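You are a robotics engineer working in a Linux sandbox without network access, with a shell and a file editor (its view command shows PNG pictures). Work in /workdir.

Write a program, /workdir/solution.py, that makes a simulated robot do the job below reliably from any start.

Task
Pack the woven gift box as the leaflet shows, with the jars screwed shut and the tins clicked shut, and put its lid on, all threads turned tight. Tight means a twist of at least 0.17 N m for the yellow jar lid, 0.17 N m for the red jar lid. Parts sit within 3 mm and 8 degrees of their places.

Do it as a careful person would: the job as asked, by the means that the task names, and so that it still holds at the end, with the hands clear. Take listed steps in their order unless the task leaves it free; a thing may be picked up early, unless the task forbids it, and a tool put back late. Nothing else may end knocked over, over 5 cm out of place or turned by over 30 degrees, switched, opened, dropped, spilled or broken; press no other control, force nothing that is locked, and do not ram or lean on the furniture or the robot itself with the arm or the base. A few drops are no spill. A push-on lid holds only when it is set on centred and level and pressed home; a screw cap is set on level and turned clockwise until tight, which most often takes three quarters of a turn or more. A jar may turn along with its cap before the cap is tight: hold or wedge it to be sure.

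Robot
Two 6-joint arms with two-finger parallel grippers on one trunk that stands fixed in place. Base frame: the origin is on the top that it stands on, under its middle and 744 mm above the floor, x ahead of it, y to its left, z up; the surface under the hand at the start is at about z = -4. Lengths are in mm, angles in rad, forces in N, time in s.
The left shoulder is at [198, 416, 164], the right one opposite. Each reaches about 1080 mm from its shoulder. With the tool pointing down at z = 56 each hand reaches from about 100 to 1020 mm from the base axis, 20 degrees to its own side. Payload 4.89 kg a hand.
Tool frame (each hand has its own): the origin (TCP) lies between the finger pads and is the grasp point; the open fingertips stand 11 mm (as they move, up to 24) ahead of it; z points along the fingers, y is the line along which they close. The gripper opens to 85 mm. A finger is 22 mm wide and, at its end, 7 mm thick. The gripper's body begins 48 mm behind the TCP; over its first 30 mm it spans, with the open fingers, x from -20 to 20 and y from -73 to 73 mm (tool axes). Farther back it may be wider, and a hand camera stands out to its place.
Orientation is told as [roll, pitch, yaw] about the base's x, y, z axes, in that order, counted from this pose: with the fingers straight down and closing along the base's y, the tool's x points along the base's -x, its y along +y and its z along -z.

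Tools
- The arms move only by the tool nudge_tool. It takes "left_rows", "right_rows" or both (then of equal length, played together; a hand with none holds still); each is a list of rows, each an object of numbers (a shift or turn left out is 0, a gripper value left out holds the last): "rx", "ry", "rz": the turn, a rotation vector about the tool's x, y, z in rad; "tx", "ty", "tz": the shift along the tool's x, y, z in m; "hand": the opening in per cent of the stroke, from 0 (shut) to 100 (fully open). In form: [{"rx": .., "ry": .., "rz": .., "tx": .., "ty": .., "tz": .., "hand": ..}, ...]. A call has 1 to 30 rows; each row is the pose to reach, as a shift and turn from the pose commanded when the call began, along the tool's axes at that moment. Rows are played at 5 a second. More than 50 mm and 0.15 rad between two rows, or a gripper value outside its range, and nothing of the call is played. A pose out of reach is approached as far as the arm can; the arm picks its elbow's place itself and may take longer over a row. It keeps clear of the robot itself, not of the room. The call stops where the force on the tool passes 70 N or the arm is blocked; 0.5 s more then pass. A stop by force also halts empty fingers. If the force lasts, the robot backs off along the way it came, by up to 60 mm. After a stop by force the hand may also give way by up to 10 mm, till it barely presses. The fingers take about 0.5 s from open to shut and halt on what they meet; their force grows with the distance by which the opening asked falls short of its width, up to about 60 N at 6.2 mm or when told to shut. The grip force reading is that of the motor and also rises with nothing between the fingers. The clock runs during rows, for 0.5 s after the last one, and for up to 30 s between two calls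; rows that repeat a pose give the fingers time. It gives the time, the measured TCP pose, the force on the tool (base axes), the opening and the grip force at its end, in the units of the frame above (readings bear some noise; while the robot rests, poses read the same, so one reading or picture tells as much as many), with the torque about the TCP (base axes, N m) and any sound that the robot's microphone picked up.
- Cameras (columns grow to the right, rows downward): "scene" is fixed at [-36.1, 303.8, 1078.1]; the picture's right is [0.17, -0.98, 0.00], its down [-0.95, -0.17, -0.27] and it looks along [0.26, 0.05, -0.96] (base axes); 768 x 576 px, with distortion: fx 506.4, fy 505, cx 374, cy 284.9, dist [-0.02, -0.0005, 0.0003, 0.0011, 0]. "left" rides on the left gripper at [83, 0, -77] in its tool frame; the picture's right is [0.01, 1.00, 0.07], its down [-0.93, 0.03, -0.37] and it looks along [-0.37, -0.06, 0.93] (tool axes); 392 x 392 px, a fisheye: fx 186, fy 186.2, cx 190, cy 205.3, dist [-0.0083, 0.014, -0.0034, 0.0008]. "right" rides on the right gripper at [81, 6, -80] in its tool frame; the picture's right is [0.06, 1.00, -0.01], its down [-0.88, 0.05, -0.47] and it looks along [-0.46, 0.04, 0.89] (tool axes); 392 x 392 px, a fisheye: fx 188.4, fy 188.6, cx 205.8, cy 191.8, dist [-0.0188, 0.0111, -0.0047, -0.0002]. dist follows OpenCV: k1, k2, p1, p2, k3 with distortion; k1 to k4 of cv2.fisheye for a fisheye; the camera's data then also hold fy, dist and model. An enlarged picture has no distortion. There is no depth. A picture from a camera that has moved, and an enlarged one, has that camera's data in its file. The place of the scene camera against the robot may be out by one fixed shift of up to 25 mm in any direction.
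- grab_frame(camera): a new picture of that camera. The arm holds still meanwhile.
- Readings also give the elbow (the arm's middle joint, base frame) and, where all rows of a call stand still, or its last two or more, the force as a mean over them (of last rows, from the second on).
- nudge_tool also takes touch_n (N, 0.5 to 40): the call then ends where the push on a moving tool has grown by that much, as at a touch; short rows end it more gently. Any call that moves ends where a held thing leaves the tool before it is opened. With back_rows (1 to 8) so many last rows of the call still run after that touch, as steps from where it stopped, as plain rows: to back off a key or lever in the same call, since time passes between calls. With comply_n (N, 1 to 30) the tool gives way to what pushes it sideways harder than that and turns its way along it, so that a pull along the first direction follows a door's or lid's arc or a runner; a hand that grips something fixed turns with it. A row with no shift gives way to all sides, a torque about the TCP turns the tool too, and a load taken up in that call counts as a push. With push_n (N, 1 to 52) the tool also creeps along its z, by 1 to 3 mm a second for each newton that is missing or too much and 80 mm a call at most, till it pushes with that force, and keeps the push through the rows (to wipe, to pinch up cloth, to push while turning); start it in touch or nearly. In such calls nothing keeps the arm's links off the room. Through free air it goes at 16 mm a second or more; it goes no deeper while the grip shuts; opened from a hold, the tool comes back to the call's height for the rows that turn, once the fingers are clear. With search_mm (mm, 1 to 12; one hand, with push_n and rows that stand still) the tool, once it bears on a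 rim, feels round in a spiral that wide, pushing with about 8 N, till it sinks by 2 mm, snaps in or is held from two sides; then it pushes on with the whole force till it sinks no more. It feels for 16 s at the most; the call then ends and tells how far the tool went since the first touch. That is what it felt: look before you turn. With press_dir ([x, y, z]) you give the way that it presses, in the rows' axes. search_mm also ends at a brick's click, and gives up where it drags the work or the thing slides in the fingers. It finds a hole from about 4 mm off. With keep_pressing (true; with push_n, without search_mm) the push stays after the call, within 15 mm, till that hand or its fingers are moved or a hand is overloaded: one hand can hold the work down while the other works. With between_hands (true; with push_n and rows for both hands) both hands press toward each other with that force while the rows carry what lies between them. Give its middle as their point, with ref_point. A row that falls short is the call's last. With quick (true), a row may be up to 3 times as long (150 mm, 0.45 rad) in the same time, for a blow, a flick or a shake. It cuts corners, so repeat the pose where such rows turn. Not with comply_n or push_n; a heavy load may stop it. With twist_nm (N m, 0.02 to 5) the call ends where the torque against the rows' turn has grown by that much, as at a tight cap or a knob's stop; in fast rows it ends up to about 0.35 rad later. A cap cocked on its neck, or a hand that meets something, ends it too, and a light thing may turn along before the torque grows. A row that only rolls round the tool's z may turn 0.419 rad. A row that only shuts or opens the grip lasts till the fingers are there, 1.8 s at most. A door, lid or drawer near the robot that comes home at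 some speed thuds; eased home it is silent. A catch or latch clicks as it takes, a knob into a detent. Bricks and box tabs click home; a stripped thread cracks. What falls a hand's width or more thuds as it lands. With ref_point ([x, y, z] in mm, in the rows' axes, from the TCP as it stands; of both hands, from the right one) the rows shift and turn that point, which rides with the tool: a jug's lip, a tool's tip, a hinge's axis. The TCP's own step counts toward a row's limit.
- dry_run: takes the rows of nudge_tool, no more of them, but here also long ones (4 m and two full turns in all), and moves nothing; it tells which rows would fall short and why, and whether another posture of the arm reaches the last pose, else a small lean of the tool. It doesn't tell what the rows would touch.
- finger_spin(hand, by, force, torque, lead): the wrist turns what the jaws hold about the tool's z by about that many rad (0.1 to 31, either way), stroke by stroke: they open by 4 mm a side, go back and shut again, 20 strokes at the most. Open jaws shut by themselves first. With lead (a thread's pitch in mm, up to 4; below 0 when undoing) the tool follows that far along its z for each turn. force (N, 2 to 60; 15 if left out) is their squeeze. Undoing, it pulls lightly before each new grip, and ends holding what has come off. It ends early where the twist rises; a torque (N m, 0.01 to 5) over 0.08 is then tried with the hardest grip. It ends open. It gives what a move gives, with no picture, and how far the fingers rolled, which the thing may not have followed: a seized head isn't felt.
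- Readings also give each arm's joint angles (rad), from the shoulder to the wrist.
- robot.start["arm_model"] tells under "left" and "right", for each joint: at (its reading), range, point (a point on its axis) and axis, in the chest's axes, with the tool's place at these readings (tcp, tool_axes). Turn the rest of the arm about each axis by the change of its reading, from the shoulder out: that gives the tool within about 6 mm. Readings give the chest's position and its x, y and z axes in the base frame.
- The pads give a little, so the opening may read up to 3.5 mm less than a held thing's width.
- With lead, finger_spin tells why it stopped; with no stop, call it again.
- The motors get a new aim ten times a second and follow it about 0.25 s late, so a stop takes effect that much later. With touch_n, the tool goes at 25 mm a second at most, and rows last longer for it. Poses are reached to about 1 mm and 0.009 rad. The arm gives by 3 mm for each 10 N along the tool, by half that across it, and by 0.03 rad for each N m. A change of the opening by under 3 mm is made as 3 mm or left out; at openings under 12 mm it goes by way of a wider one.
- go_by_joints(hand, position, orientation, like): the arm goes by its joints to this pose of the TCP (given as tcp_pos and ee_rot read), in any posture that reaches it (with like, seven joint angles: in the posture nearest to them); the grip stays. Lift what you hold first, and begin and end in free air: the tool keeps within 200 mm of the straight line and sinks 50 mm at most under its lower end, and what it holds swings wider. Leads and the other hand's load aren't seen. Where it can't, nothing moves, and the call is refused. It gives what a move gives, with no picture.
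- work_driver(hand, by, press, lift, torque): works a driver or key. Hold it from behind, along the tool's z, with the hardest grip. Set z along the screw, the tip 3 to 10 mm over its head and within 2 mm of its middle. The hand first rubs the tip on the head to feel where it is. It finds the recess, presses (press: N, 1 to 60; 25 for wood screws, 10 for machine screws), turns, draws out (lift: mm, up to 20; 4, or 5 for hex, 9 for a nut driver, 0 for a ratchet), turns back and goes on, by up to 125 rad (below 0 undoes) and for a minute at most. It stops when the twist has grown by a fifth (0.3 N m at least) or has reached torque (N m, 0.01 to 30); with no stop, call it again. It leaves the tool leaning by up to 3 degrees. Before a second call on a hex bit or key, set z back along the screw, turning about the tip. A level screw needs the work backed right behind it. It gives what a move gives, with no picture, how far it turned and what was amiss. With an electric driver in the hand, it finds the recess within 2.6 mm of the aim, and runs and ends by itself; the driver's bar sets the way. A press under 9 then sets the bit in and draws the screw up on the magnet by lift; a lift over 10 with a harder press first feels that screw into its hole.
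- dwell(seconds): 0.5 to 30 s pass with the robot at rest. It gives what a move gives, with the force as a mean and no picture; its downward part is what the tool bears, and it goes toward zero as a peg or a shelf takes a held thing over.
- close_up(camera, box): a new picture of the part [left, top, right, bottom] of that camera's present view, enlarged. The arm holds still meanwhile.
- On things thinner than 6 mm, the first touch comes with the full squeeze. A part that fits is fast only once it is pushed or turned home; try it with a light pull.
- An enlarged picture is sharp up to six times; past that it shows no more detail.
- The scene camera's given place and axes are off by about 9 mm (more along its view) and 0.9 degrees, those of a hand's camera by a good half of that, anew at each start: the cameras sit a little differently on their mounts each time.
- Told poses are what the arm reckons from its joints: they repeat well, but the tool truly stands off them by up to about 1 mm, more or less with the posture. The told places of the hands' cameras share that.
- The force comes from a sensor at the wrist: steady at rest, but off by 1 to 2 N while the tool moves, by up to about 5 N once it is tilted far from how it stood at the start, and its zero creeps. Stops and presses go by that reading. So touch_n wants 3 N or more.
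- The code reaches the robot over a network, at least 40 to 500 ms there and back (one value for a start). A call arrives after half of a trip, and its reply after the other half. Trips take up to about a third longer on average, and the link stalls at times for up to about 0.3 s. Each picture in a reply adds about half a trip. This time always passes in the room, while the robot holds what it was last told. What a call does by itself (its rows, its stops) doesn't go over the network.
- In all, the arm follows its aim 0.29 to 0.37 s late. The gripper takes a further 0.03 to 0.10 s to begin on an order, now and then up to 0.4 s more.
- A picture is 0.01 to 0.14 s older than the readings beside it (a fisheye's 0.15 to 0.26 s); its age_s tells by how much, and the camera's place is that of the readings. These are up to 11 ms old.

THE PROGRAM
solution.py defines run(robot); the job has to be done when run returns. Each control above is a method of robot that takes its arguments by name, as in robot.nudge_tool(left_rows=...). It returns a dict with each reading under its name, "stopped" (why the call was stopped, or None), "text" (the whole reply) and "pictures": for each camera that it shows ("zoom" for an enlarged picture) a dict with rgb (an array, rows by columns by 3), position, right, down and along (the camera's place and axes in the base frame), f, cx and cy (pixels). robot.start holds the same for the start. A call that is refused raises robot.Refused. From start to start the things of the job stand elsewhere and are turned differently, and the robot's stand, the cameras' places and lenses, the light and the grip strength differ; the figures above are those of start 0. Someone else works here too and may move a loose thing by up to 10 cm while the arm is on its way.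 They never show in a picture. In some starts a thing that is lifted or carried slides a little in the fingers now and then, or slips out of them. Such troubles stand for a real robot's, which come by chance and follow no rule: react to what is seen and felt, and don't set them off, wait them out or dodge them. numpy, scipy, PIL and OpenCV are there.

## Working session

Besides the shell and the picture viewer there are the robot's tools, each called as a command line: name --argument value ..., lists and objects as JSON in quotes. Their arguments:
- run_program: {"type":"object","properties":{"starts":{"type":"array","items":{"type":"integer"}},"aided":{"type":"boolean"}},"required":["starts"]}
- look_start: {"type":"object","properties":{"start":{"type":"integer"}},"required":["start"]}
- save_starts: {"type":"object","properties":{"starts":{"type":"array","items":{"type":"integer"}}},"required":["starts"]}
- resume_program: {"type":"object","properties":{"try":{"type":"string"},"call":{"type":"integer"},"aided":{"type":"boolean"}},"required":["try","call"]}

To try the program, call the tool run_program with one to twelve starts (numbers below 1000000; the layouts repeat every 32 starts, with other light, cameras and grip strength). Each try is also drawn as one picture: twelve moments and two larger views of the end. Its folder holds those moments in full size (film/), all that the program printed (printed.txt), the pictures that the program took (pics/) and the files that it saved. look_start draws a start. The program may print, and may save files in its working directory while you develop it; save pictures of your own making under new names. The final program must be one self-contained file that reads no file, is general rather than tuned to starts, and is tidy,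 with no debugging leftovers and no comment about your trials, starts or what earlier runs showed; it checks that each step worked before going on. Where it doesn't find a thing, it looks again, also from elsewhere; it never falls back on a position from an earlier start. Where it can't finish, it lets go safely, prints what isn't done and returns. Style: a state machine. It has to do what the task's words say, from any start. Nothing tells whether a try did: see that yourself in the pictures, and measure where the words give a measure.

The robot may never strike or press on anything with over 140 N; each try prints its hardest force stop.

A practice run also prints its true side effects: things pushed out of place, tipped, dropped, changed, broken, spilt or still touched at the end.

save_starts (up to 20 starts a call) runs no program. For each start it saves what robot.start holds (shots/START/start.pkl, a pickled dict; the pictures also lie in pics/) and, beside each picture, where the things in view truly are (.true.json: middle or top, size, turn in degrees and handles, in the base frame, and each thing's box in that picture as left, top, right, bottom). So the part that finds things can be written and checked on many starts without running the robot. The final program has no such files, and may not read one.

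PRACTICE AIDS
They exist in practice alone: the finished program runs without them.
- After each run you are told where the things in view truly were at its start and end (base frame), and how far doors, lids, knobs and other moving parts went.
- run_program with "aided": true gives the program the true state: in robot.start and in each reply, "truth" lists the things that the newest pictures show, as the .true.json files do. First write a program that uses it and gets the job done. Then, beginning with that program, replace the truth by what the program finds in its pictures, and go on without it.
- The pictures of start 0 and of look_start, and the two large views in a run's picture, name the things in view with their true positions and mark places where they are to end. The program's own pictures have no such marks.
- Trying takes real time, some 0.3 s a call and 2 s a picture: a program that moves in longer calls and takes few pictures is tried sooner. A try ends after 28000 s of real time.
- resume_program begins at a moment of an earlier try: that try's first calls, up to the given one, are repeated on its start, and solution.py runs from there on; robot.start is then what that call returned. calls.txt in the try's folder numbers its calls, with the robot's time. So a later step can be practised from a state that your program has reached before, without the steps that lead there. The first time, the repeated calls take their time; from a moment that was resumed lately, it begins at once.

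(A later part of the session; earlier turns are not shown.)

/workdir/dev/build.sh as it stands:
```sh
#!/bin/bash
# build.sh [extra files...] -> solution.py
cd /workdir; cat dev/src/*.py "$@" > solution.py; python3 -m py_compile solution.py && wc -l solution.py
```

```bash
cd /workdir; cp -r dev/src dev/src_052_flat; rm -r dev/src; cp -r dev/src_051 dev/src; cat dev/src/70_bench.py
```

```text
# ---------------------------------------------------------------- keeping track of the table

SURVEY = {       # x, y, z, yaw and lean of the tool; together the pictures cover the work area
    "right": [(450, -250, 280, 0.0, 0), (370, -300, 280, -1.6, 0.2), (230, -130, 260, 3.1, 0),
              (420, -80, 260, 1.6, 0.2), (380, 260, 260, 1.5, 0), (170, 190, 260, 2.4, 0.15),
              (110, 170, 260, 1.7, 0.1), (330, 40, 260, 3.1, -0.25)],
    "left": [(20, 790, 280, -2.4, 0.1), (180, 800, 280, 3.0, 0.2), (400, 760, 280, 1.5, 0),
             (430, 520, 300, 0.3, 0), (410, 560, 260, 3.0, 0.2), (400, 330, 260, 2.0, 0),
             (440, 300, 260, 0.2, -0.1), (420, 60, 260, -1.2, 0.2), (200, 130, 260, -2.8, 0),
             (330, 60, 260, 0, 0.2)]}
SWEEP = [(-2.5, 0, 0), (-1.9, 0.3, 20), (-1.25, 0, 40), (-0.6, -0.3, 30), (0, 0, 0),
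         (0.6, 0.3, 0), (1.25, 0, 40), (1.9, -0.3, 30), (2.5, 0, 0)]       # yaw, lean and rise
UNSEEN_ROOM = [Block.standing([0, 0], 0, 3000, 3000, 90), Block.standing([1600, 0], 0, 1000, 3000, 900)]
LEAST_SCORE, LEAST_DIVIDER_SCORE, LEAST_SUPPORT = 0.09, 0.27, 0.42


class Bench:
    """What is known of the things on the table, and the ways of looking at them."""

    def __init__(self, rig):
        self.rig = rig
        self.cameras = {arm: Camera(rig, arm) for arm in rig.arms}
        self.things = all_things()
        self.box, self.leaflet = self.things["box"], self.things["leaflet"]
        self.holder = self.things["divider holder"]
        self.dividers = [thing for thing in self.things.values() if thing.shape in DIVIDERS]
        self.table = -4.0
        self.ground = None
        self.room = None              # on the ground's grid, how far it is to anything foreign
        self.held = None
        self.measured_by = None       # the arm that last measured the box
        self.overview = {}
        self.calibrated = []
        rig.obstacles = self.obstacles

    def standing(self, ignore=()):
        return [thing for thing in self.things.values()
                if thing.pose and thing is not self.held and thing not in ignore and not thing.merged]

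    def contents(self):
        return [thing for thing in self.standing() if thing.near_place]

    def packing(self):
        return [self.box] + self.contents()

    def obstacles(self, ignore):
        if not self.leaflet.pose:
            return UNSEEN_ROOM
        sheet = self.leaflet.pose
        wall = Block.standing(self.leaflet.points([0, 170, 0]) + 500 * sheet.rot[:, 1], sheet.bearing,
                              3000, 500, 900)
        return ([Block.standing([0, 0], 0, 3000, 3000, self.table), wall]
                + [block for thing in self.standing(ignore) for block in thing.blocks])

    def note(self, thing, pose):
        """Takes down a new pose. The box keeps its front, and what is in it moves with it."""
        if thing is self.box and thing.pose:
            pose = pose.turned(np.pi * (pose.rot[:, 0] @ thing.pose.rot[:, 0] < 0))
            for content in self.contents():
                content.pose = pose @ thing.pose.inverse() @ content.pose
        thing.pose = pose

    def go(self, arm, goal, **how):
        """Travels low with a load or over a short way, else high over whatever else stands about."""
        far = self.held is None and norm((goal.pos - arm.aim.pos)[:2]) > 300
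        self.rig.travel(arm, goal, CRUISE if far else 0.0, **how)

    def park(self, arm):
        parks = [park for park in self.rig.parks(arm) if abs(park.pos[1]) > 450]
        self.rig.travel(arm, parks[0], CRUISE)

    def view(self, arm, subject, place, yaw, **how):
        self.go(arm, self.cameras[arm].viewpoint(subject, place, yaw), rest=3, **how)

    def photo(self, arm, thing, margin=14.0):
        return self.cameras[arm].zoom(thing.points(thing.shape.corners(margin)), thing is self.held)

    # -- finding

    def survey(self, attempt):
        """Takes pictures of the whole work area, from both hands."""
        rise = 20.0 * (attempt % 4)
        for arm in reversed(self.rig.arms):
            camera, pictures = self.cameras[arm], []
            for x, y, z, yaw, lean in SURVEY[arm.side]:
                with suppress(Blocked):
                    self.rig.travel(arm, Pose.down([x, y, z + rise], yaw + rise / 60, lean), CRUISE, rest=3)
                    pictures.append(camera.frame())
            self.overview[arm] = pictures
            if arm not in self.calibrated:
                calibrate(camera, pictures)
        self.ground = Ground(self.surveyed, self.table)

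    @property
    def surveyed(self):
        return sum(self.overview.values(), [])

    def look_round(self, arm, centre, height, radius, count, field=None):
        """Pictures from all round a spot, enlarged to this half width if one is given."""
        pictures, camera, yaw = [], self.cameras[arm], arm.pose.yaw
        for angle in yaw + np.arange(count) * 2 * np.pi / count:
            self.view(arm, centre, at_height(centre, height) + radius * heading(angle), yaw)
            if field:
                picture = camera.zoom(at_height(centre, self.table + 40) + ring(field, 0).points)
            else:
                picture = camera.frame()
            pictures.append(self.ground.balance(picture))
        return pictures

    def candidates(self, pictures, thing, sought, area, fallen):
        """Where these pictures may show one of the sought things, with scores."""
        ignore, step, feet = [thing], 4.0, [self.table]
        if thing in self.dividers:
            ignore, step, feet = [thing, self.holder], 1.0, [self.table, self.table + SLOT_FLOOR]
        elif thing is self.box:
            ignore = self.packing()
            thing = replace(thing, tint=Mixed(part.tint for part in ignore))
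        elif thing.shape.half[0] < 30:
            ignore += [self.box] + self.dividers
        stances = (0, 1) if fallen and thing.shape in LYING else (0,)
        unsure = 0.05 if thing is self.leaflet or not self.calibrated else 0.0
        for tips, foot in itertools.product(stances, feet):
            for score, seen in sightings(pictures, thing.stand_in(tips), self.standing(ignore + sought),
                                         area, step, foot, unsure):
                guess = replace(thing, pose=seen.pose @ thing.stance(tips), scale=seen.scale)
                score *= 0.5 ** sum(norm((guess.pose.pos - spot)[:2]) < 10 for spot in thing.refuted)
                if score > (LEAST_DIVIDER_SCORE if thing in self.dividers else LEAST_SCORE):
                    yield score, guess

    def find(self, pictures, things, centre, reach, fallen=False):
        """Takes down the likeliest places of things within reach of a centre; returns those found."""
        area, sites, guesses = np.clip(centre[:2] + [[-reach], [reach]], *WORK_AREA), [], {}
        weights = np.zeros((len(things), 32 * len(things)))
        for row, thing in enumerate(things):
            for score, guess in self.candidates(pictures, thing, things, area, fallen):
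                sites.append(guess.pose.pos[:2])
                cell = row, np.argmax(norm(sites - sites[-1]) < 25)
                weight = np.sqrt(score * np.exp(-(norm(sites[-1] - centre[:2]) / reach) ** 2))
                if weight > weights[cell]:
                    weights[cell], guesses[cell] = weight, guess
        found = [cell for cell in zip(*linear_sum_assignment(-weights)) if cell in guesses]
        for cell in found:
            self.note(things[cell[0]], guesses[cell].pose)
            things[cell[0]].scale = guesses[cell].scale
        return [things[row] for row, _ in found]

    def take_stock(self, things, fallen=False):
        """Finds things in the survey's pictures, rather near the box than far from it."""
        centre, reach = (self.box.pose.pos, 650) if self.box.pose else (WORK_AREA.mean(0), 1000)
        return self.find(self.surveyed, things, centre, reach, fallen)

    def map_room(self):
        """The table is the job's own between its things; elsewhere it may end or be someone else's."""
        points, things = self.ground.points, self.standing([self.leaflet])
        balls = np.dstack([points, np.full(points.shape[:2], 30)])
        known = np.any([thing.blocks[0].gaps(balls) < 0 for thing in things], 0)
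        bounds = ConvexHull([thing.pose.pos[:2] for thing in things + [self.leaflet]]).equations
        own = (points[..., :2] @ bounds[:, :2].T + bounds[:, 2]).max(-1) < 30
        bare = ndimage.median_filter(self.ground.bare | known, 3)
        self.room = own * ndimage.distance_transform_edt(bare) * Ground.STEP

    def find_dividers(self, arm, centre):
        """Looks closely round a spot for the dividers that are not yet in the box."""
        pictures = self.look_round(arm, centre, self.table + 290, 45, 3, field=170)
        loose = [thing for thing in self.dividers if not thing.packed and thing is not self.held]
        for thing in loose:
            thing.pose = None
        for thing in loose:
            self.find(pictures, [thing], centre, 190)

    def displaced(self, pictures, thing, reach):
        """The loose things near this one that no longer show where they were; it may have knocked them."""
        return [other for other in self.standing([thing])
                if thing.pose and norm(other.pose.pos - thing.pose.pos) < reach
                and other.shape in LYING and not other.near_place
                and likeness(pictures, other.stand_in(other.pose.tips)) < 0.35]

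    def search(self, arm, thing, attempt):
        """Looks for a thing round where it was last seen; on later attempts all over the table."""
        if thing in self.dividers:
            if attempt > 1:
                self.survey(attempt)
                self.take_stock([self.holder])
            last = (attempt < 2 and thing.pose or self.holder.pose or self.box.pose).pos
            self.find_dividers(arm, last + 50 * min(attempt, 3) * heading(2.4 * attempt))
            return bool(thing.pose)
        if attempt > 1 or not thing.pose:
            self.survey(attempt + 1)
            return thing in self.take_stock([thing] + self.displaced(self.surveyed, thing, 1000), attempt > 0)
        last, reach = thing.pose.pos, 230 + 110 * attempt
        pictures = self.look_round(arm, last, self.table + 280 + 50 * attempt, 80 + 30 * attempt, 5)
        return thing in self.find(pictures, [thing] + self.displaced(pictures, thing, reach), last, reach, True)

    # -- measuring

    def sweep(self, arm):
        """Calibrates a camera by turning it over the box; the first time also sizes the box."""
        def poses(spot):
            facing = arm.mirror * arm.polar(Pose.down(spot, 0))[0]
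            wanted = [Pose.down(spot + rise * UP, facing + yaw, lean) for yaw, lean, rise in SWEEP]
            return [pose for pose, gap in zip(wanted, self.rig.own_gaps(arm, wanted)) if gap > 20]

        camera, box, frames, zooms = self.cameras[arm], self.box, [], []
        shifts = sorted(lattice(np.array([100, 0, 0]), np.array([0, 100, 0]), 50), key=norm)
        for pose in max((poses(box.pose.pos + shift + 155 * UP) for shift in shifts), key=len):
            self.go(arm, pose, rest=3)
            frames.append(camera.frame())
            zooms.append(self.photo(arm, box, 25))
        calibrate(camera, self.overview[arm] + frames + zooms)
        if not self.calibrated:
            self.size_up(zooms)
        self.calibrated.append(arm)

    def size_up(self, pictures):
        """The empty box tells the table's height and the size of all the parts."""
        box = self.box
        fit = fit_edges(pictures, BOX.edges, box.pose, box.scale, freedoms((2, 2, 2), (0, 0, 0.02), 0.02),
                        (2.5, 1.5, 0.8, 0.6), screens=self.screens(box))
        if min(fit.support - 0.2, fit.weakest + 0.12) < LEAST_SUPPORT:
            raise Missing(box)
        box.pose, self.table = fit.pose, fit.pose.pos[2]
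        self.ground = Ground(self.surveyed, self.table)
        for thing in self.things.values():
            if thing is not self.leaflet:
                thing.scale, thing.pose = fit.scale, thing.pose and thing.pose.at_height(self.table)

    def screens(self, thing):
        """The blocks that may hide parts of a thing."""
        through = [thing, self.leaflet] + ([self.box] + self.dividers if thing in self.dividers else [])
        return [block for other in self.standing(through) if norm(other.pose.pos - thing.pose.pos) < 220
                for block in other.blocks]

    def footing(self, thing):
        """The height of what a thing is taken to stand on."""
        if thing.near_place and not thing.pose.tips:
            return thing.place.pos[2]
        if thing.shape in (BOX, *DIVIDERS):
            return min(thing.pose.pos[2], self.table + SLOT_FLOOR)
        return self.table

    def fitted(self, pictures, thing, doubt):
        """The stand-in of a thing, settled onto the pictures' edges."""
        seen, screens = thing.stand_in(thing.pose.tips), self.screens(thing)
        shape, last = seen.shape, seen.pose
        spins = np.arange(-4, 5) / max(shape.half) if shape.period else [0.0]
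        shifts = lattice(doubt * last.rot[:, 0], doubt * last.rot[:, 1], 0.6)
        free = freedoms((2, 2, 0.3 * (len(pictures) > 1 and not thing.pose.tips)),
                        (0, 0, 0.03 * bool(shape.period)))
        for foot in (self.footing(thing), last.pos[2]):
            pose = search_edges(pictures, shape.edges, last.at_height(foot), thing.scale, shifts,
                                np.outer(spins, UP), 0.5, screens)
            fit = fit_edges(pictures, shape.edges, pose, thing.scale, free, (1.0, 0.7, 0.6), screens=screens)
            if min(fit.support, fit.weakest + 0.22) > LEAST_SUPPORT:
                return replace(seen, pose=fit.pose)
        raise Missing(thing)

    def measure(self, pictures, thing, doubt=10.0):
        """Takes a thing's pose from close pictures; it has to be within doubt of the last one."""
        tips, axis = thing.pose.tips, thing.pose.rot[:, 2]
        seen = self.fitted(pictures, thing, doubt)
        if thing.shape not in (BOX, *DIVIDERS) and not thing.near_place and seen.pose.pos[2] < self.table + 3:
            seen.pose = seen.pose.at_height(self.table)
        if tips == 1 and thing.shape in TALL_SHAPES and not top_is_ahead(pictures, seen):
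            seen.pose = seen.pose.turned(np.pi)
        if seen.shape in CAPS:
            tips = 2 * is_hollow(pictures, seen)
        self.note(thing, seen.pose @ thing.stance(tips))
        thing.refuted.clear()
        if thing.pose.rot[:, 2] @ axis < 0:
            raise Setback(f"the {thing.name} is the other way up")

    def inspect(self, arm, things, yaw, height, beyond=0.0):
        """Measures things from two sides, with the camera this high and this far past them."""
        subject = np.mean([thing.summit for thing in things], 0)
        pictures = {thing: [] for thing in things}
        for side in (-1, 1):
            place = at_height(subject, height) + beyond * heading(yaw)
            self.view(arm, subject, place + 38 * side * heading(yaw + np.pi / 2), yaw)
            for thing in things:
                pictures[thing].append(self.photo(arm, thing))
        for thing in things:
            self.measure(pictures[thing], thing)
        if self.box in things:
            self.measured_by = arm
        return pictures

    # -- the leaflet

    def read_leaflet(self, arm):
        """The colour that the leaflet's picture of the filled box shows in each cell."""
        leaflet, camera = self.leaflet, self.cameras[arm]
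        spots = np.array(list(DRAWN_CELLS.values()), float)

        def on_sheet(points):
            return leaflet.points(SHEET.to_base(points))

        self.view(arm, on_sheet(spots.mean(0)), on_sheet([40, 250, 250]), leaflet.pose.bearing + np.pi / 2)
        fit = fit_edges([camera.frame()], LEAFLET.edges, leaflet.pose, leaflet.scale,
                        freedoms((5, 5, 2), (0, 0, 0.02)), (10, 5, 3), 0.8)
        if fit.support < LEAST_SUPPORT:
            raise Missing(leaflet)
        leaflet.pose = fit.pose
        picture = camera.zoom(on_sheet(spots.mean(0) + ring(55, 0).points))

        def shades(points):
            return picture.pick(picture.shades, picture.project(on_sheet(points)))

        paper = np.median(shades(spots.mean(0) + ring(42, 0).points), 0)
        shifts = lattice(np.array([5, 0, 0]), np.array([0, 5, 0]), 1.0)
        dots = shifts[:, None, None] + spots[:, None] + ring(2.5, 0, count=10).points
        suits = np.stack([tint.match(shades(dots) - paper).mean(-1) for tint in INKS.values()], -1)
        suit = max(suits, key=lambda table: table[linear_sum_assignment(-table)].sum())
        cells, inks = linear_sum_assignment(-suit)
        if np.sort(suit[cells, inks])[1] < 0.4:
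            raise Setback("the leaflet could not be read")
        return {list(INKS)[ink]: list(DRAWN_CELLS)[cell] for cell, ink in zip(cells, inks)}
```

```bash
cd /workdir; for k in "long" "first short" "second short"; do echo $k; grep -h "find $k divider \[(" runs/0{2[0-9],3[0-9],4[0-9],5[0-9]}_*/log.txt 2>/dev/null | grep -v TILT | sed 's/.*divider \[(\([0-9.]*\),.*err \(.*\)/\1 \2/' | sort -n | awk '{a[NR]=$0} END{print NR" n"; for(i=1;i<=8;i++)print a[i]}'; done
```

```text
long
56 n
   find long divider [(0.45, 0), (0.44, 0)] [419.9 154.1  -1.6] 
   find long divider [(0.45, 0), (0.44, 0)] [468.7 101.3  -0.2] 
   find long divider [(0.46, 0), (0.45, 0)] [510.9  80.1  -0.5] 
   find long divider [(0.47, 0), (0.46, 0)] [449.7  65.9  -5.3] 
   find long divider [(0.47, 0), (0.47, 0)] [454.0  97.7   2.6] 
   find long divider [(0.47, 0), (0.47, 0)] [482.0  78.1  -1.5] 
   find long divider [(0.49, 0), (0.48, 0)] [499.4  30.4  -4.5] 
   find long divider [(0.5, 0), (0.45, 0)] [440.3  69.5  -6.8] 
first short
59 n
   find first short divider [(0.36, 0), (0.35, 0), (0.34, 0)] [422.7  89.4  -1.5] 
   find first short divider [(0.44, 0), (0.42, 0), (0.29, 0)] [333.5 120.0  -2.7] 
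   find first short divider [(0.52, 0), (0.5, 0), (0.43, 0)] [392.4  99.8   0.2] 
   find first short divider [(0.52, 0), (0.51, 0), (0.5, 0)] [371.1  67.9  -1.5] 
   find first short divider [(0.53, 0), (0.52, 0), (0.43, 0)] [385.7  76.5  -1.4] 
   find first short divider [(0.56, 0), (0.54, 0), (0.53, 0)] [429.5  35.3  -0.8] 
   find first short divider [(0.58, 0), (0.57, 0), (0.56, 0)] [389.1  87.7   6.6] 
   find first short divider [(0.58, 0), (0.58, 0), (0.55, 0)] [497.1 495.9   2.1] 
second short
60 n
   find second short divider [(0.29, 0), (0.28, 0)] [387.5 144.0   3.2] 
   find second short divider [(0.36, 0), (0.35, 0)] [422.7  89.4  -1.5] 
   find second short divider [(0.43, 0), (0.4, 0)] [363.8  85.5   1.6] 
   find second short divider [(0.43, 0), (0.42, 0)] [436.8  92.1   3.2] 
   find second short divider [(0.48, 0), (0.47, 0)] [482.4 380.9  -1.6] 
   find second short divider [(0.5, 0), (0.47, 0)] [405.0  68.5  -2.5] 
   find second short divider [(0.5, 0), (0.49, 0)] [479.7 124.8  -2.1] 
   find second short divider [(0.53, 0), (0.52, 0)] [464.0  32.9  -0.7] 
```

```bash
cd /workdir; cat dev/src/90_packer.py dev/src/85_hold.py
```

```text
# ---------------------------------------------------------------- the job

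def plan_steps(things, cells):
    """Gives each part its place, and lists the parts in the leaflet's order."""
    steps = []

    def add(name, host, position, yaw=0.0):
        things[name].host, things[name].seat = things[host], Pose.upright(position, yaw)
        steps.append(things[name])

    add("long divider", "box", FLOOR * UP)
    add("first short divider", "box", [-CELL[0] / 2, 0, FLOOR], np.pi / 2)
    add("second short divider", "box", [CELL[0] / 2, 0, FLOOR], np.pi / 2)
    vessels = {"yellow": "yellow jar", "red": "red jar", "green": "green tin", "blue": "blue tin"}
    for colour, name in vessels.items():
        add(name, "box", at_height(CELL * cells[colour], FLOOR))
    for colour, name in vessels.items():
        add(colour + " lid", name, (SHUT_JAR.height - JAR_LID.height) * UP)
    for colour in ("purple", "white"):
        add(colour + " carton", "box", at_height(CELL * cells[colour], FLOOR))
    add("woven lid", "box", LEDGE * UP)
    return steps


class State(Enum):
    CHOOSE = auto()
    SURVEY = auto()
    SEARCH = auto()
    CALIBRATE = auto()
    READ_LEAFLET = auto()
    GRASP = auto()
    CARRY = auto()
    SET_DOWN = auto()
    SLOT_IN = auto()
    SET_LID_ON = auto()
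    FASTEN = auto()
    PUT_ASIDE = auto()
    CHECK = auto()
    RECOVER = auto()
    FINISH = auto()
    END = auto()


CENTRED, CENTRED_ENOUGH, ALIGNED = 1.7, 2.5, np.radians(4)
MOST_SETBACKS = 14            # for each thing


class Packer:
    """The state machine. Each state is a method of its name that returns the next state."""

    def __init__(self, robot):
        self.rig = Rig(robot)
        self.bench = Bench(self.rig)
        self.arm = self.rig.arms[0]
        self.steps = []
        self.thing = self.grasp_plan = self.hold = self.target = self.sought = self.setback = None
        self.aside = False        # whether what is held goes back onto the table
        self.reviewed = False     # whether all the contents have been checked together
        self.unchecked = []
        self.setbacks, self.searches, self.corrections, self.twists = (Counter() for _ in range(4))

    def run(self):
        state = State.CHOOSE
        while state is not State.END:
            try:
                state = getattr(self, state.name.lower())()
            except SETBACKS as setback:
                print(f"{state.name}: {setback}")
                self.setback = setback
                self.setbacks[self.thing] += 1
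                state = State.RECOVER if self.setbacks[self.thing] <= MOST_SETBACKS else State.FINISH

    def survey(self):
        """Looks over the table and finds the large things."""
        bench = self.bench
        bench.survey(self.setbacks[None])
        bench.take_stock([bench.things["woven lid"], bench.box, bench.leaflet])
        return State.CHOOSE

    def choose(self):
        """Decides from what is known what has to be done next."""
        bench = self.bench
        for arm in self.rig.arms:
            self.rig.unfold(arm)
        if not bench.ground:
            return State.SURVEY
        for thing in (bench.box, bench.leaflet):
            if not thing.pose:
                return self.seek(thing)
        if not bench.calibrated:
            self.arm = min(self.rig.arms, key=lambda arm: abs(arm.polar(Pose.down(bench.box.pose.pos, 0))[1] - 500))
            return State.CALIBRATE
        if not self.steps:
            return State.READ_LEAFLET
        if self.hold:
            return State.PUT_ASIDE if self.aside else State.CARRY
        if self.unchecked:
            return State.CHECK
        self.thing = next((thing for thing in self.steps if not thing.packed), None)
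        if not self.thing:
            return State.FINISH
        if self.thing.merged:
            return State.FASTEN
        if not self.thing.pose:
            return self.seek(self.thing)
        if self.thing.shape is WOVEN_LID and not self.reviewed:
            self.reviewed = True
            self.unchecked = [thing for thing in bench.contents() if thing not in bench.dividers]
            return State.CHECK
        self.grasp_plan, self.aside = choose_grasp(bench, self.thing, self.arm)
        self.arm = self.grasp_plan.arm
        return State.GRASP if self.aside or self.arm in bench.calibrated else State.CALIBRATE

    def seek(self, thing):
        self.sought = thing
        return State.SEARCH

    def search(self):
        """Looks again for a thing that is missing."""
        thing = self.sought
        self.searches[thing] += 1
        if not self.bench.search(self.arm, thing, self.searches[thing] - 1):
            raise Missing(thing)
        if thing.host and not thing.near_place:
            thing.packed = False
            self.unchecked = [other for other in self.unchecked if other is not thing]
            self.aside = True
        return State.CHOOSE

    def calibrate(self):
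        """The small things are looked for once the box has told their size and the table's height."""
        bench = self.bench
        bench.sweep(self.arm)
        if len(bench.calibrated) == 1:
            bench.take_stock([thing for thing in bench.things.values() if thing.shape in LYING])
            bench.take_stock([bench.holder])
            bench.map_room()
        return State.CHOOSE

    def read_leaflet(self):
        """The box is packed as the leaflet shows it to someone who faces both."""
        box, leaflet = self.bench.box, self.bench.leaflet
        self.arm = sorted(self.rig.arms, key=lambda arm: norm(arm.base - leaflet.pose.pos))[self.setbacks[None] % 2]
        cells = self.bench.read_leaflet(self.arm)
        if box.pose.rot[:, 0] @ leaflet.pose.rot[:, 0] < 0:
            box.pose = box.pose.turned(np.pi)
        self.steps = plan_steps(self.bench.things, cells)
        self.arm = self.bench.calibrated[0]
        return State.CHOOSE

    def grasp(self):
        """Takes the thing. One that stands a little off its place is only lifted free and set right."""
        thing = self.thing
        thing.failed.append((self.arm, self.grasp_plan.tool(thing.pose)))
        self.hold = take(self.bench, self.grasp_plan, thing)
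        self.hold.check_grip()
        thing.failed.clear()
        self.searches.clear()
        if thing.host is self.bench.box and thing.near_place and self.bench.measured_by is self.arm:
            if thing not in self.bench.dividers and abs(thing.misplacement()[1]) < SEATED:
                turns = [thing.place.turned(angle) for angle in thing.shape.turns()]
                self.target = min(turns, key=lambda pose: abs(wrap(pose.bearing - thing.pose.bearing)))
                self.hold.raise_to(self.target.pos[2] + 2)
                return State.SET_DOWN
        return State.CHOOSE

    def clearance(self):
        """The height at which a thing's foot passes over the box and what is in it."""
        return max(thing.summit[2] for thing in self.bench.packing()) + 16

    def carry(self):
        """Measures the thing's place anew and brings the thing over it."""
        bench, hold, thing = self.bench, self.hold, self.thing
        hold.raise_to(self.clearance())
        hold.check_grip()
        tool = hold.tool_for(easiest_turn(bench, hold.grasp, thing, thing.place)[1])
        if thing.shape is JAR_LID:
            tool = tool.turned(self.rig.wrist_room(self.arm, tool, 1, bench.packing()))
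        lens = hold.grip.pos[2] - bench.cameras[self.arm].mount.pos[2]
        height = max(self.clearance() + lens + 10, thing.host.summit[2] + 110 + thing.host.shape.half[0])
        bench.inspect(self.arm, [thing.host], tool.yaw, height, 60.0 * (thing.shape is WOVEN_LID))
        spin = (tool @ hold.grip).bearing - thing.place.bearing
        self.target = thing.place.turned(spin - (thing.shape.period and wrap(spin, thing.shape.period)))
        hold.hover(self.target, self.clearance())
        hold.check_grip()
        if thing in bench.dividers:
            return State.SLOT_IN
        return State.SET_DOWN if thing.host is bench.box else State.SET_LID_ON

    def settle(self, height, entry, home):
        """Presses down what has entered its seat, and lets go of it if it then seems to be home."""
        if height < entry:
            self.hold.press(12)
        if SEATED < self.hold.height_over(self.target) < entry:
            self.hold.press(15, 30)
        return self.release(home)

    def slot_in(self):
        return self.settle(self.hold.slot_in(self.target), 18, 7)

    def set_down(self):
        """What has slid in the fingers touches down early; its true height is seen afterwards."""
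        height = self.hold.lower(self.target)
        return self.settle(height, 11, 11) if self.thing.shape is WOVEN_LID else self.release(15)

    def set_lid_on(self):
        """Starts a lid on its vessel; from then on the two are one thing."""
        hold, lid, vessel = self.hold, self.thing, self.thing.host
        self.rig.clicked = False
        hold.set_on_neck(self.target)
        if lid.shape is JAR_LID:
            hold.run_down()
        else:
            hold.level_off()
        vessel.pose = vessel.pose._replace(pos=at_height(hold.pose.pos, vessel.pose.pos[2]))
        vessel.cover(lid)
        self.let_go()
        return State.FASTEN

    def fasten(self):
        """Screws a jar's lid tight, or clicks a tin's lid shut."""
        lid, vessel = self.thing, self.thing.host
        if lid.shape is TIN_LID:
            click_shut(self.bench, self.arm, lid)
        elif not tighten(self.bench, self.arm, lid, max(TIGHT - 0.02 * self.twists[lid], TIGHT_ENOUGH)):
            self.twists[lid] += 1
            raise Setback(f"the {lid.name} still turns")
        lid.packed, self.unchecked = True, [vessel]
        self.rig.move(self.arm, self.arm.aim.shifted(35 * UP), step=8)
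        return State.CHECK

    def release(self, home):
        """Lets go of the thing if it is within this height of its place."""
        height = self.hold.height_over(self.target)
        if height > home:
            raise Setback(f"the {self.thing.name} stopped {height:.0f} mm short of its place")
        self.unchecked = [self.thing]
        self.reviewed &= self.thing.shape is WOVEN_LID
        self.let_go()
        return State.CHECK

    def let_go(self):
        hold, self.hold = self.hold, None
        if hold:
            hold.let_go()

    def put_aside(self):
        """Sets the held thing down, to be taken anew; a divider or a badly held thing where it came from."""
        hold, thing = self.hold, self.thing
        hold.raise_to(self.clearance())
        back = hold.askew or thing.shape in DIVIDERS
        if not back:
            hold.check_grip()
        hold.put_down(hold.origin if back else resting_place(self.bench, hold.grasp, thing))
        self.let_go()
        return State.CHOOSE

    def tolerance(self, thing):
        """How far off its place a thing may seem to be. The box itself centres its dividers and its lid."""
        if thing.shape in (WOVEN_LID, *DIVIDERS):
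            return 2 * CENTRED_ENOUGH
        if self.corrections[thing] > 1:
            return CENTRED_ENOUGH
        return CENTRED + 0.4 * (thing.shape in (SHUT_JAR, SHUT_TIN))

    def check(self):
        """Looks whether what was set down stands in its place."""
        bench, things = self.bench, self.unchecked
        covered = things[0].shape is WOVEN_LID
        bench.inspect(self.arm, things if covered else [bench.box] + things, self.arm.pose.yaw,
                      bench.table + (320 if covered else 260))
        for thing in things:
            sideways, upward, yaw = thing.misplacement()
            thing.packed = sideways < self.tolerance(thing) and abs(upward) < SEATED and yaw < ALIGNED
            self.corrections[thing] += not thing.packed
        self.unchecked = []
        return State.CHOOSE if max(self.corrections.values()) < 8 else State.FINISH

    def recover(self):
        """Gets the hand out of trouble after a setback."""
        rig, arm, hold, setback = self.rig, self.arm, self.hold, self.setback
        if hold and (isinstance(setback, Slipped) or not hold.firm):
            self.let_go()
            self.thing.pose = hold.origin._replace(pos=at_height(self.thing.pose.pos, hold.origin.pos[2]))
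        elif hold:
            hold.misses += not isinstance(setback, Missing)
            self.aside |= hold.misses > 2 or hold.askew
            rig.back_out(arm, arm.aim.shifted(max(self.clearance() - hold.pose.pos[2], 0) * UP), 15)
        elif arm.pose.pos[2] < self.bench.table + 125:
            rig.back_out(arm, arm.aim.ahead(-40), 10)
        if isinstance(setback, Missing):
            if setback.thing.pose:
                setback.thing.refuted.append(setback.thing.pose.pos)
            return self.seek(setback.thing)
        return State.CHOOSE

    def finish(self):
        """Lets go of whatever is still held, takes the hands clear and tells what is not done."""
        actions = [self.put_aside, self.set_down_here] + [partial(self.bench.park, arm) for arm in (
            self.arm, self.rig.other(self.arm))]
        for action in actions[0 if self.hold else 2:]:
            try:
                action()
            except SETBACKS as setback:
                print(f"FINISH: {setback}")
        left = [thing.name for thing in self.steps if not thing.packed] if self.steps else ["everything"]
        print("Not done: " + ", ".join(left) + "." if left else "The box is packed and its lid is on.")
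        return State.END

    def set_down_here(self):
        """The last resort for a thing that could not be put aside."""
        if self.hold:
            self.rig.feel(self.arm, self.hold.tool_for(self.hold.pose.at_height(self.bench.table - 3)), 4)
            self.let_go()


def run(robot):
    Packer(robot).run()
# ---------------------------------------------------------------- working with a held thing

SEATED = 2.5                  # a thing that touches down within this of its height is home
DIP = 4.2                     # by which a divider's first corner goes ahead of its middle
CAP_SINKS = 4.0               # a centred cap goes at least this far over its neck before it touches
SNUG, TIGHT, TIGHT_ENOUGH = 0.09, 0.26, 0.2       # twists in N m


class Hold:
    """A thing in a hand, how it sits there, and what the hand can do with it."""

    def __init__(self, bench, grasp, thing):
        self.bench, self.rig, self.grasp, self.arm = bench, bench.rig, grasp, grasp.arm
        self.thing = bench.held = thing
        self.origin = thing.pose
        planned = grasp.local.inverse()
        self.first_grip = planned.shifted((self.arm.pose.to_local(thing.pose.pos) - planned.pos) * [1, 0, 1])
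        self.set_grip(self.first_grip)
        self.first_shift = None
        self.askew = False        # whether it has to be set down and taken anew
        self.misses = 0

    @property
    def pose(self):
        return self.arm.pose @ self.grip

    @property
    def firm(self):
        """Whether the fingers press on something as wide as the thing."""
        width = self.grasp.width
        return max(width - 4, 1.0) < self.arm.opening < width + 1.8 and self.arm.squeeze > 1

    def tool_for(self, pose):
        return pose @ self.grip.inverse()

    def height_over(self, pose):
        return self.pose.pos[2] - pose.pos[2]

    def seen_shift(self):
        """How far the thing is seen to sit off its first place in the fingers; None if it is not seen.

        The further off it seems to be, the more clearly it has to show.
        """
        thing, tool = self.thing, self.arm.pose
        thing.pose = tool @ self.first_grip
        pictures, screens = [self.bench.photo(self.arm, thing, 10)], self.bench.screens(thing)
        shifts = lattice(6 * tool.rot[:, 0], 10 * tool.rot[:, 2], 0.6) + 3 * tool.rot[:, 2]
        pose = search_edges(pictures, thing.shape.edges, thing.pose, thing.scale, shifts, [0 * UP],
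                            0.5, screens)
        fit = fit_edges(pictures, thing.shape.edges, pose, thing.scale,
                        freedoms((1, 1, 2), axes=tool.rot), screens=screens)
        shift = (fit.pose.pos - thing.pose.pos) @ tool.rot * [1, 0, 1]
        return shift if fit.support > LEAST_SUPPORT + 0.04 * norm(shift) else None

    def check_grip(self):
        """Feels whether the thing is still held; a cap has to sit true, so it is also looked at."""
        if not self.firm:
            raise Slipped(f"the fingers do not hold the {self.thing.name}")
        if self.thing.shape not in CAPS or self.origin.tips or self.grasp.local.lean > 0.1:
            return
        shift = self.seen_shift()
        if self.first_shift is None:
            self.first_shift = np.zeros(3) if shift is None or norm(shift) > 2.5 else shift
        elif shift is None:
            self.askew = True
            raise Setback(f"the {self.thing.name} does not sit right in the fingers")
        else:
            slide = shift - self.first_shift
            self.set_grip(self.first_grip.shifted(slide * (np.abs(slide) > 1.3)))

    def set_grip(self, grip):
        self.grip = grip
        self.arm.load = placed_balls(self.thing.shape.balls() * self.thing.scale, *grip)

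    def raise_to(self, z):
        """Lifts the thing's foot to this height, gently at first."""
        start = self.arm.aim
        rise = z - (start @ self.grip).pos[2]
        if rise > 0:
            self.rig.move(self.arm, start.shifted(rise * UP), step=15)

    def hover(self, target, z):
        """Brings the thing over its target, with its foot at this height."""
        self.bench.go(self.arm, self.tool_for(target.at_height(z)), then=[self.tool_for(target)], rest=3)

    def lower(self, target, force=4.0, step=3.0):
        """Goes down until the thing touches; returns how far over the target that is."""
        self.rig.move(self.arm, self.tool_for(target).at_height(self.arm.aim.pos[2]))
        self.rig.feel(self.arm, self.tool_for(target.shifted(-7 * UP)), force, step)
        return self.height_over(target)

    def put_down(self, target):
        """Sets the thing on the table. If nothing touches there, the fingers are as near to it."""
        self.hover(target, target.pos[2] + 30)
        self.rig.feel(self.arm, self.tool_for(target.shifted(-3 * UP)), 4)
        if self.height_over(target) > 22:
            self.arm.barred.append(self.tool_for(target))
            raise Setback(f"the {self.thing.name} met something over the table")

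    def press(self, *forces):
        """Pushes the thing down with these forces in turn, and eases off."""
        self.rig.bear(self.arm, self.arm.pose, forces)
        self.rig.ease_off(self.arm)

    def slot_in(self, target):
        """Dips one corner of a divider into the box, leads it to the wall, and levels it.

        The other corner first touches the rim, which tells how deep the divider sits in the fingers.
        """
        rig, arm, axes = self.rig, self.arm, self.tool_for(target).rot
        tilt = DIP / (self.thing.shape.half[0] * self.thing.scale)
        leeway = 1.5 * self.misses

        def pose(along, up, angle):
            place = target.pos + along * axes[:, 0] + (up + (RIM - FLOOR) * self.thing.scale) * UP
            return self.tool_for(Pose(place, turn(-angle * axes[:, 1]) @ target.rot))

        rig.move(arm, pose(-4 - leeway, 16, tilt))
        if not rig.feel(arm, pose(-4 - leeway, -DIP - 7, tilt), 3, 1.5):
            raise Setback("the divider did not touch the box's rim")
        self.set_grip(self.grip.shifted((arm.pose.pos[2] - pose(0, -DIP, tilt).pos[2]) * UP))
        rig.move(arm, pose(-4 - leeway, 0, tilt), step=2)
        rig.move(arm, pose(1.2 + leeway, 0, tilt), step=2)
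        if rig.feel(arm, pose(0.4 + leeway, -7, 0), 4, 1.5):
            raise Setback("the divider's end met the box")
        return self.lower(target.shifted((0.4 + leeway) * axes[:, 0]), 6)

    def set_on_neck(self, target):
        """Sets a cap over its neck; where it lands on the rim, tries a little to each side."""
        on_rim = self.thing.host.summit[2] - target.pos[2]
        for shift in [np.zeros(3)] + [1.3 * heading(angle) for angle in np.arange(5) * 0.8 * np.pi]:
            if self.lower(target.shifted(shift), step=1.5) < on_rim - CAP_SINKS:
                return
            self.rig.move(self.arm, self.arm.aim.shifted(3 * UP))
        raise Setback(f"the {self.thing.name} does not go over its neck")

    def run_down(self):
        """Turns a cap onto its thread, as far as the wrist goes or until it is snug."""
        room = self.rig.wrist_room(self.arm, self.arm.aim, -1, self.bench.packing())
        self.rig.twist(self.arm, (12, 12), SNUG, room, 0.14)

    def level_off(self):
        """Levels a push-on lid with a light push, and lifts it free, lest the opening jaws jolt it half shut."""
        self.press(10)
        if not self.rig.clicked:
            self.rig.move(self.arm, self.arm.aim.shifted(1.8 * UP))

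    def let_go(self):
        """Opens only a little, so that the thing stays put, and draws the fingers off it."""
        self.thing.pose = self.pose.at_rest()
        self.bench.held, self.arm.load = None, NO_LOAD
        gap = self.grasp.gap if self.askew else RELEASE_GAP
        self.rig.grip(self.arm, max(self.arm.opening, self.grasp.width, 9) + gap)
        self.rig.back_out(self.arm, self.arm.aim.ahead(-self.grasp.depth - 25), 8)


def take(bench, grasp, thing):
    """Looks at a thing from two places, and closes the fingers on it."""
    rig, arm, yaw = bench.rig, grasp.arm, grasp.tool(thing.pose).yaw
    height = max(thing.summit[2] + 140 + 0.8 * thing.shape.half[0], bench.table + 215)

    def approach():
        bench.go(arm, grasp.before(thing.pose), then=[grasp.tool(thing.pose)], rest=3)

    rig.grip(arm, grasp.opening)
    if grasp.local.lean > 0.1:
        bench.inspect(arm, [thing], yaw, height)
        approach()
    else:
        bench.view(arm, thing.summit, at_height(thing.summit, height), yaw)
        pictures = [bench.photo(arm, thing)]
        bench.measure(pictures, thing)
        approach()
        bench.measure(pictures + [bench.photo(arm, thing)], thing, doubt=4)
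    tool = grasp.tool(thing.pose)
    rig.move(arm, tool.ahead(-grasp.depth - 6), step=10)
    if rig.feel(arm, tool, 6, 4):
        raise Setback(f"the fingers met something at the {thing.name}")
    if thing.shape is CARTON:
        rig.pinch(arm, grasp.width)
    else:
        rig.grip(arm, max(grasp.width - thing.shape.squeeze, 0))
    return Hold(bench, grasp, thing)


# ---------------------------------------------------------------- fastening a lid that has been set on

def touch_lid(bench, arm, lid, opening, wind_back=False):
    """Sets both fingertips on top of a lid: so they push without relying on their grip."""
    rig, vessel = bench.rig, lid.host

    def tool(yaw):
        return Pose.down(vessel.summit + tip_ahead(opening) * UP, yaw)

    yaws = vessel.shape.turns()
    yaw = yaws[rig.strain(arm, [tool(yaw) for yaw in yaws], ignore=bench.packing()).argmin()]
    if wind_back:
        yaw += rig.wrist_room(arm, tool(yaw), 1, bench.packing())
    if not is_covered(bench.inspect(arm, [vessel], yaw, vessel.summit[2] + 150)[vessel], vessel):
        vessel.cover(None)
        raise Missing(lid)
    bench.go(arm, tool(yaw).shifted(25 * UP), then=[tool(yaw)], opening=opening, rest=2)
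    if not rig.feel(arm, tool(yaw).shifted(-4 * UP), 4):
        raise Setback(f"the fingertips missed the {lid.name}")


def tighten(bench, arm, lid, torque):
    """Turns a cap while the push on it wedges the jar against the box's floor; True once it is tight."""
    rig = bench.rig
    touch_lid(bench, arm, lid, lid.width - 12, wind_back=True)
    return rig.twist(arm, (18, 36, 52, 52), torque, rig.wrist_room(arm, arm.aim, -1, bench.packing()), 0.06)


def click_shut(bench, arm, lid):
    """Presses a push-on lid harder and harder until it has snapped."""
    rig = bench.rig
    touch_lid(bench, arm, lid, 0.0)
    line = arm.pose
    for force in (15, 26, 36, 45, 52, 52):
        rig.bear(arm, line, [force])
        if rig.clicked and force > 20:
            break
    rig.ease_off(arm)
    if not rig.clicked:
        raise Setback(f"the {lid.name} did not click")
```

```bash
cd /workdir; dev/build.sh; python3 dev/lint.py; wc solution.py; diff dev/solution_048.py solution.py; time python3 dev/sim.py 'range(0,32,4)' 0.12 2>&1 | tail -20
```

```text
2511 solution.py
never read: []
long: Counter({100: 47, 105: 33, 110: 11, 115: 5})
no doc: ['__init__', 'read', 'poses', '__init__', 'misses', 'blocks', '__init__', '__init__', '__init__', '__init__', 'run']
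  2511  13972 121050 solution.py
1128a1129
> SLOT_FLOOR = 4.5                          # the height at which a divider stands in its holder
1564c1565
<             ignore, step, feet = [thing, self.holder], 1.0, [self.table, self.table + 4.5]
---
>             ignore, step, feet = [thing, self.holder], 1.0, [self.table, self.table + SLOT_FLOOR]
1687c1688,1690
<         return thing.pose.pos[2] if thing.shape in (BOX, *DIVIDERS) else self.table
---
>         if thing.shape in (BOX, *DIVIDERS):
>             return min(thing.pose.pos[2], self.table + SLOT_FLOOR)
>         return self.table
2389c2392
<         return self.settle(self.hold.slot_in(self.target), 18, SEATED)
---
>         return self.settle(self.hold.slot_in(self.target), 18, 7)
2449,2453c2452,2453
<         """How far off its place a thing may seem to be.
< 
<         A seated woven lid is centred by the box, which it hides and may have shifted.
<         """
<         if thing.shape is WOVEN_LID:
---
>         """How far off its place a thing may seem to be. The box itself centres its dividers and its lid."""
>         if thing.shape in (WOVEN_LID, *DIVIDERS):
2455c2455
<         if thing.shape in DIVIDERS or self.corrections[thing] > 1:
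---
>         if self.corrections[thing] > 1:
4 OK 992 cpu 17 | 0 OK 1058 cpu 23 {'moved red jar': 1, 'lean red jar': 2, 'aside red jar': 1, 'moved green tin': 1, 'refused': 1, 'lean blue tin': 1, 'aside blue tin': 1}  {'GRASP: the left arm did not get to [149. 588.  83.]: the rows fell sho': 1} 
8 OK 1245 cpu 39 | 12 OK 1432 cpu 36 | 16 OK 1033 cpu 22 | 24 OK 1061 cpu 22 | 20 OK 1334 cpu 42 | 28 OK 1164 cpu 34 {'slip long divider tips 0': 1, 'moved red jar': 1, 'slip green tin tips 1': 1, 'lean green tin': 2, 'aside green tin': 2, 'slip blue tin tips 1': 1, 'lean blue tin': 1, 'aside blue tin': 1, 'refused': 2, 'moved blue lid': 1}  {'CARRY: the right arm did not get to [335. 417. 117.]: the rows fell sh': 1} 
real	2m16.074s
user	3m53.491s
sys	0m1.417s
```

```bash
cd /workdir; cp solution.py dev/solution_053.py
```

```text
(no output)
```

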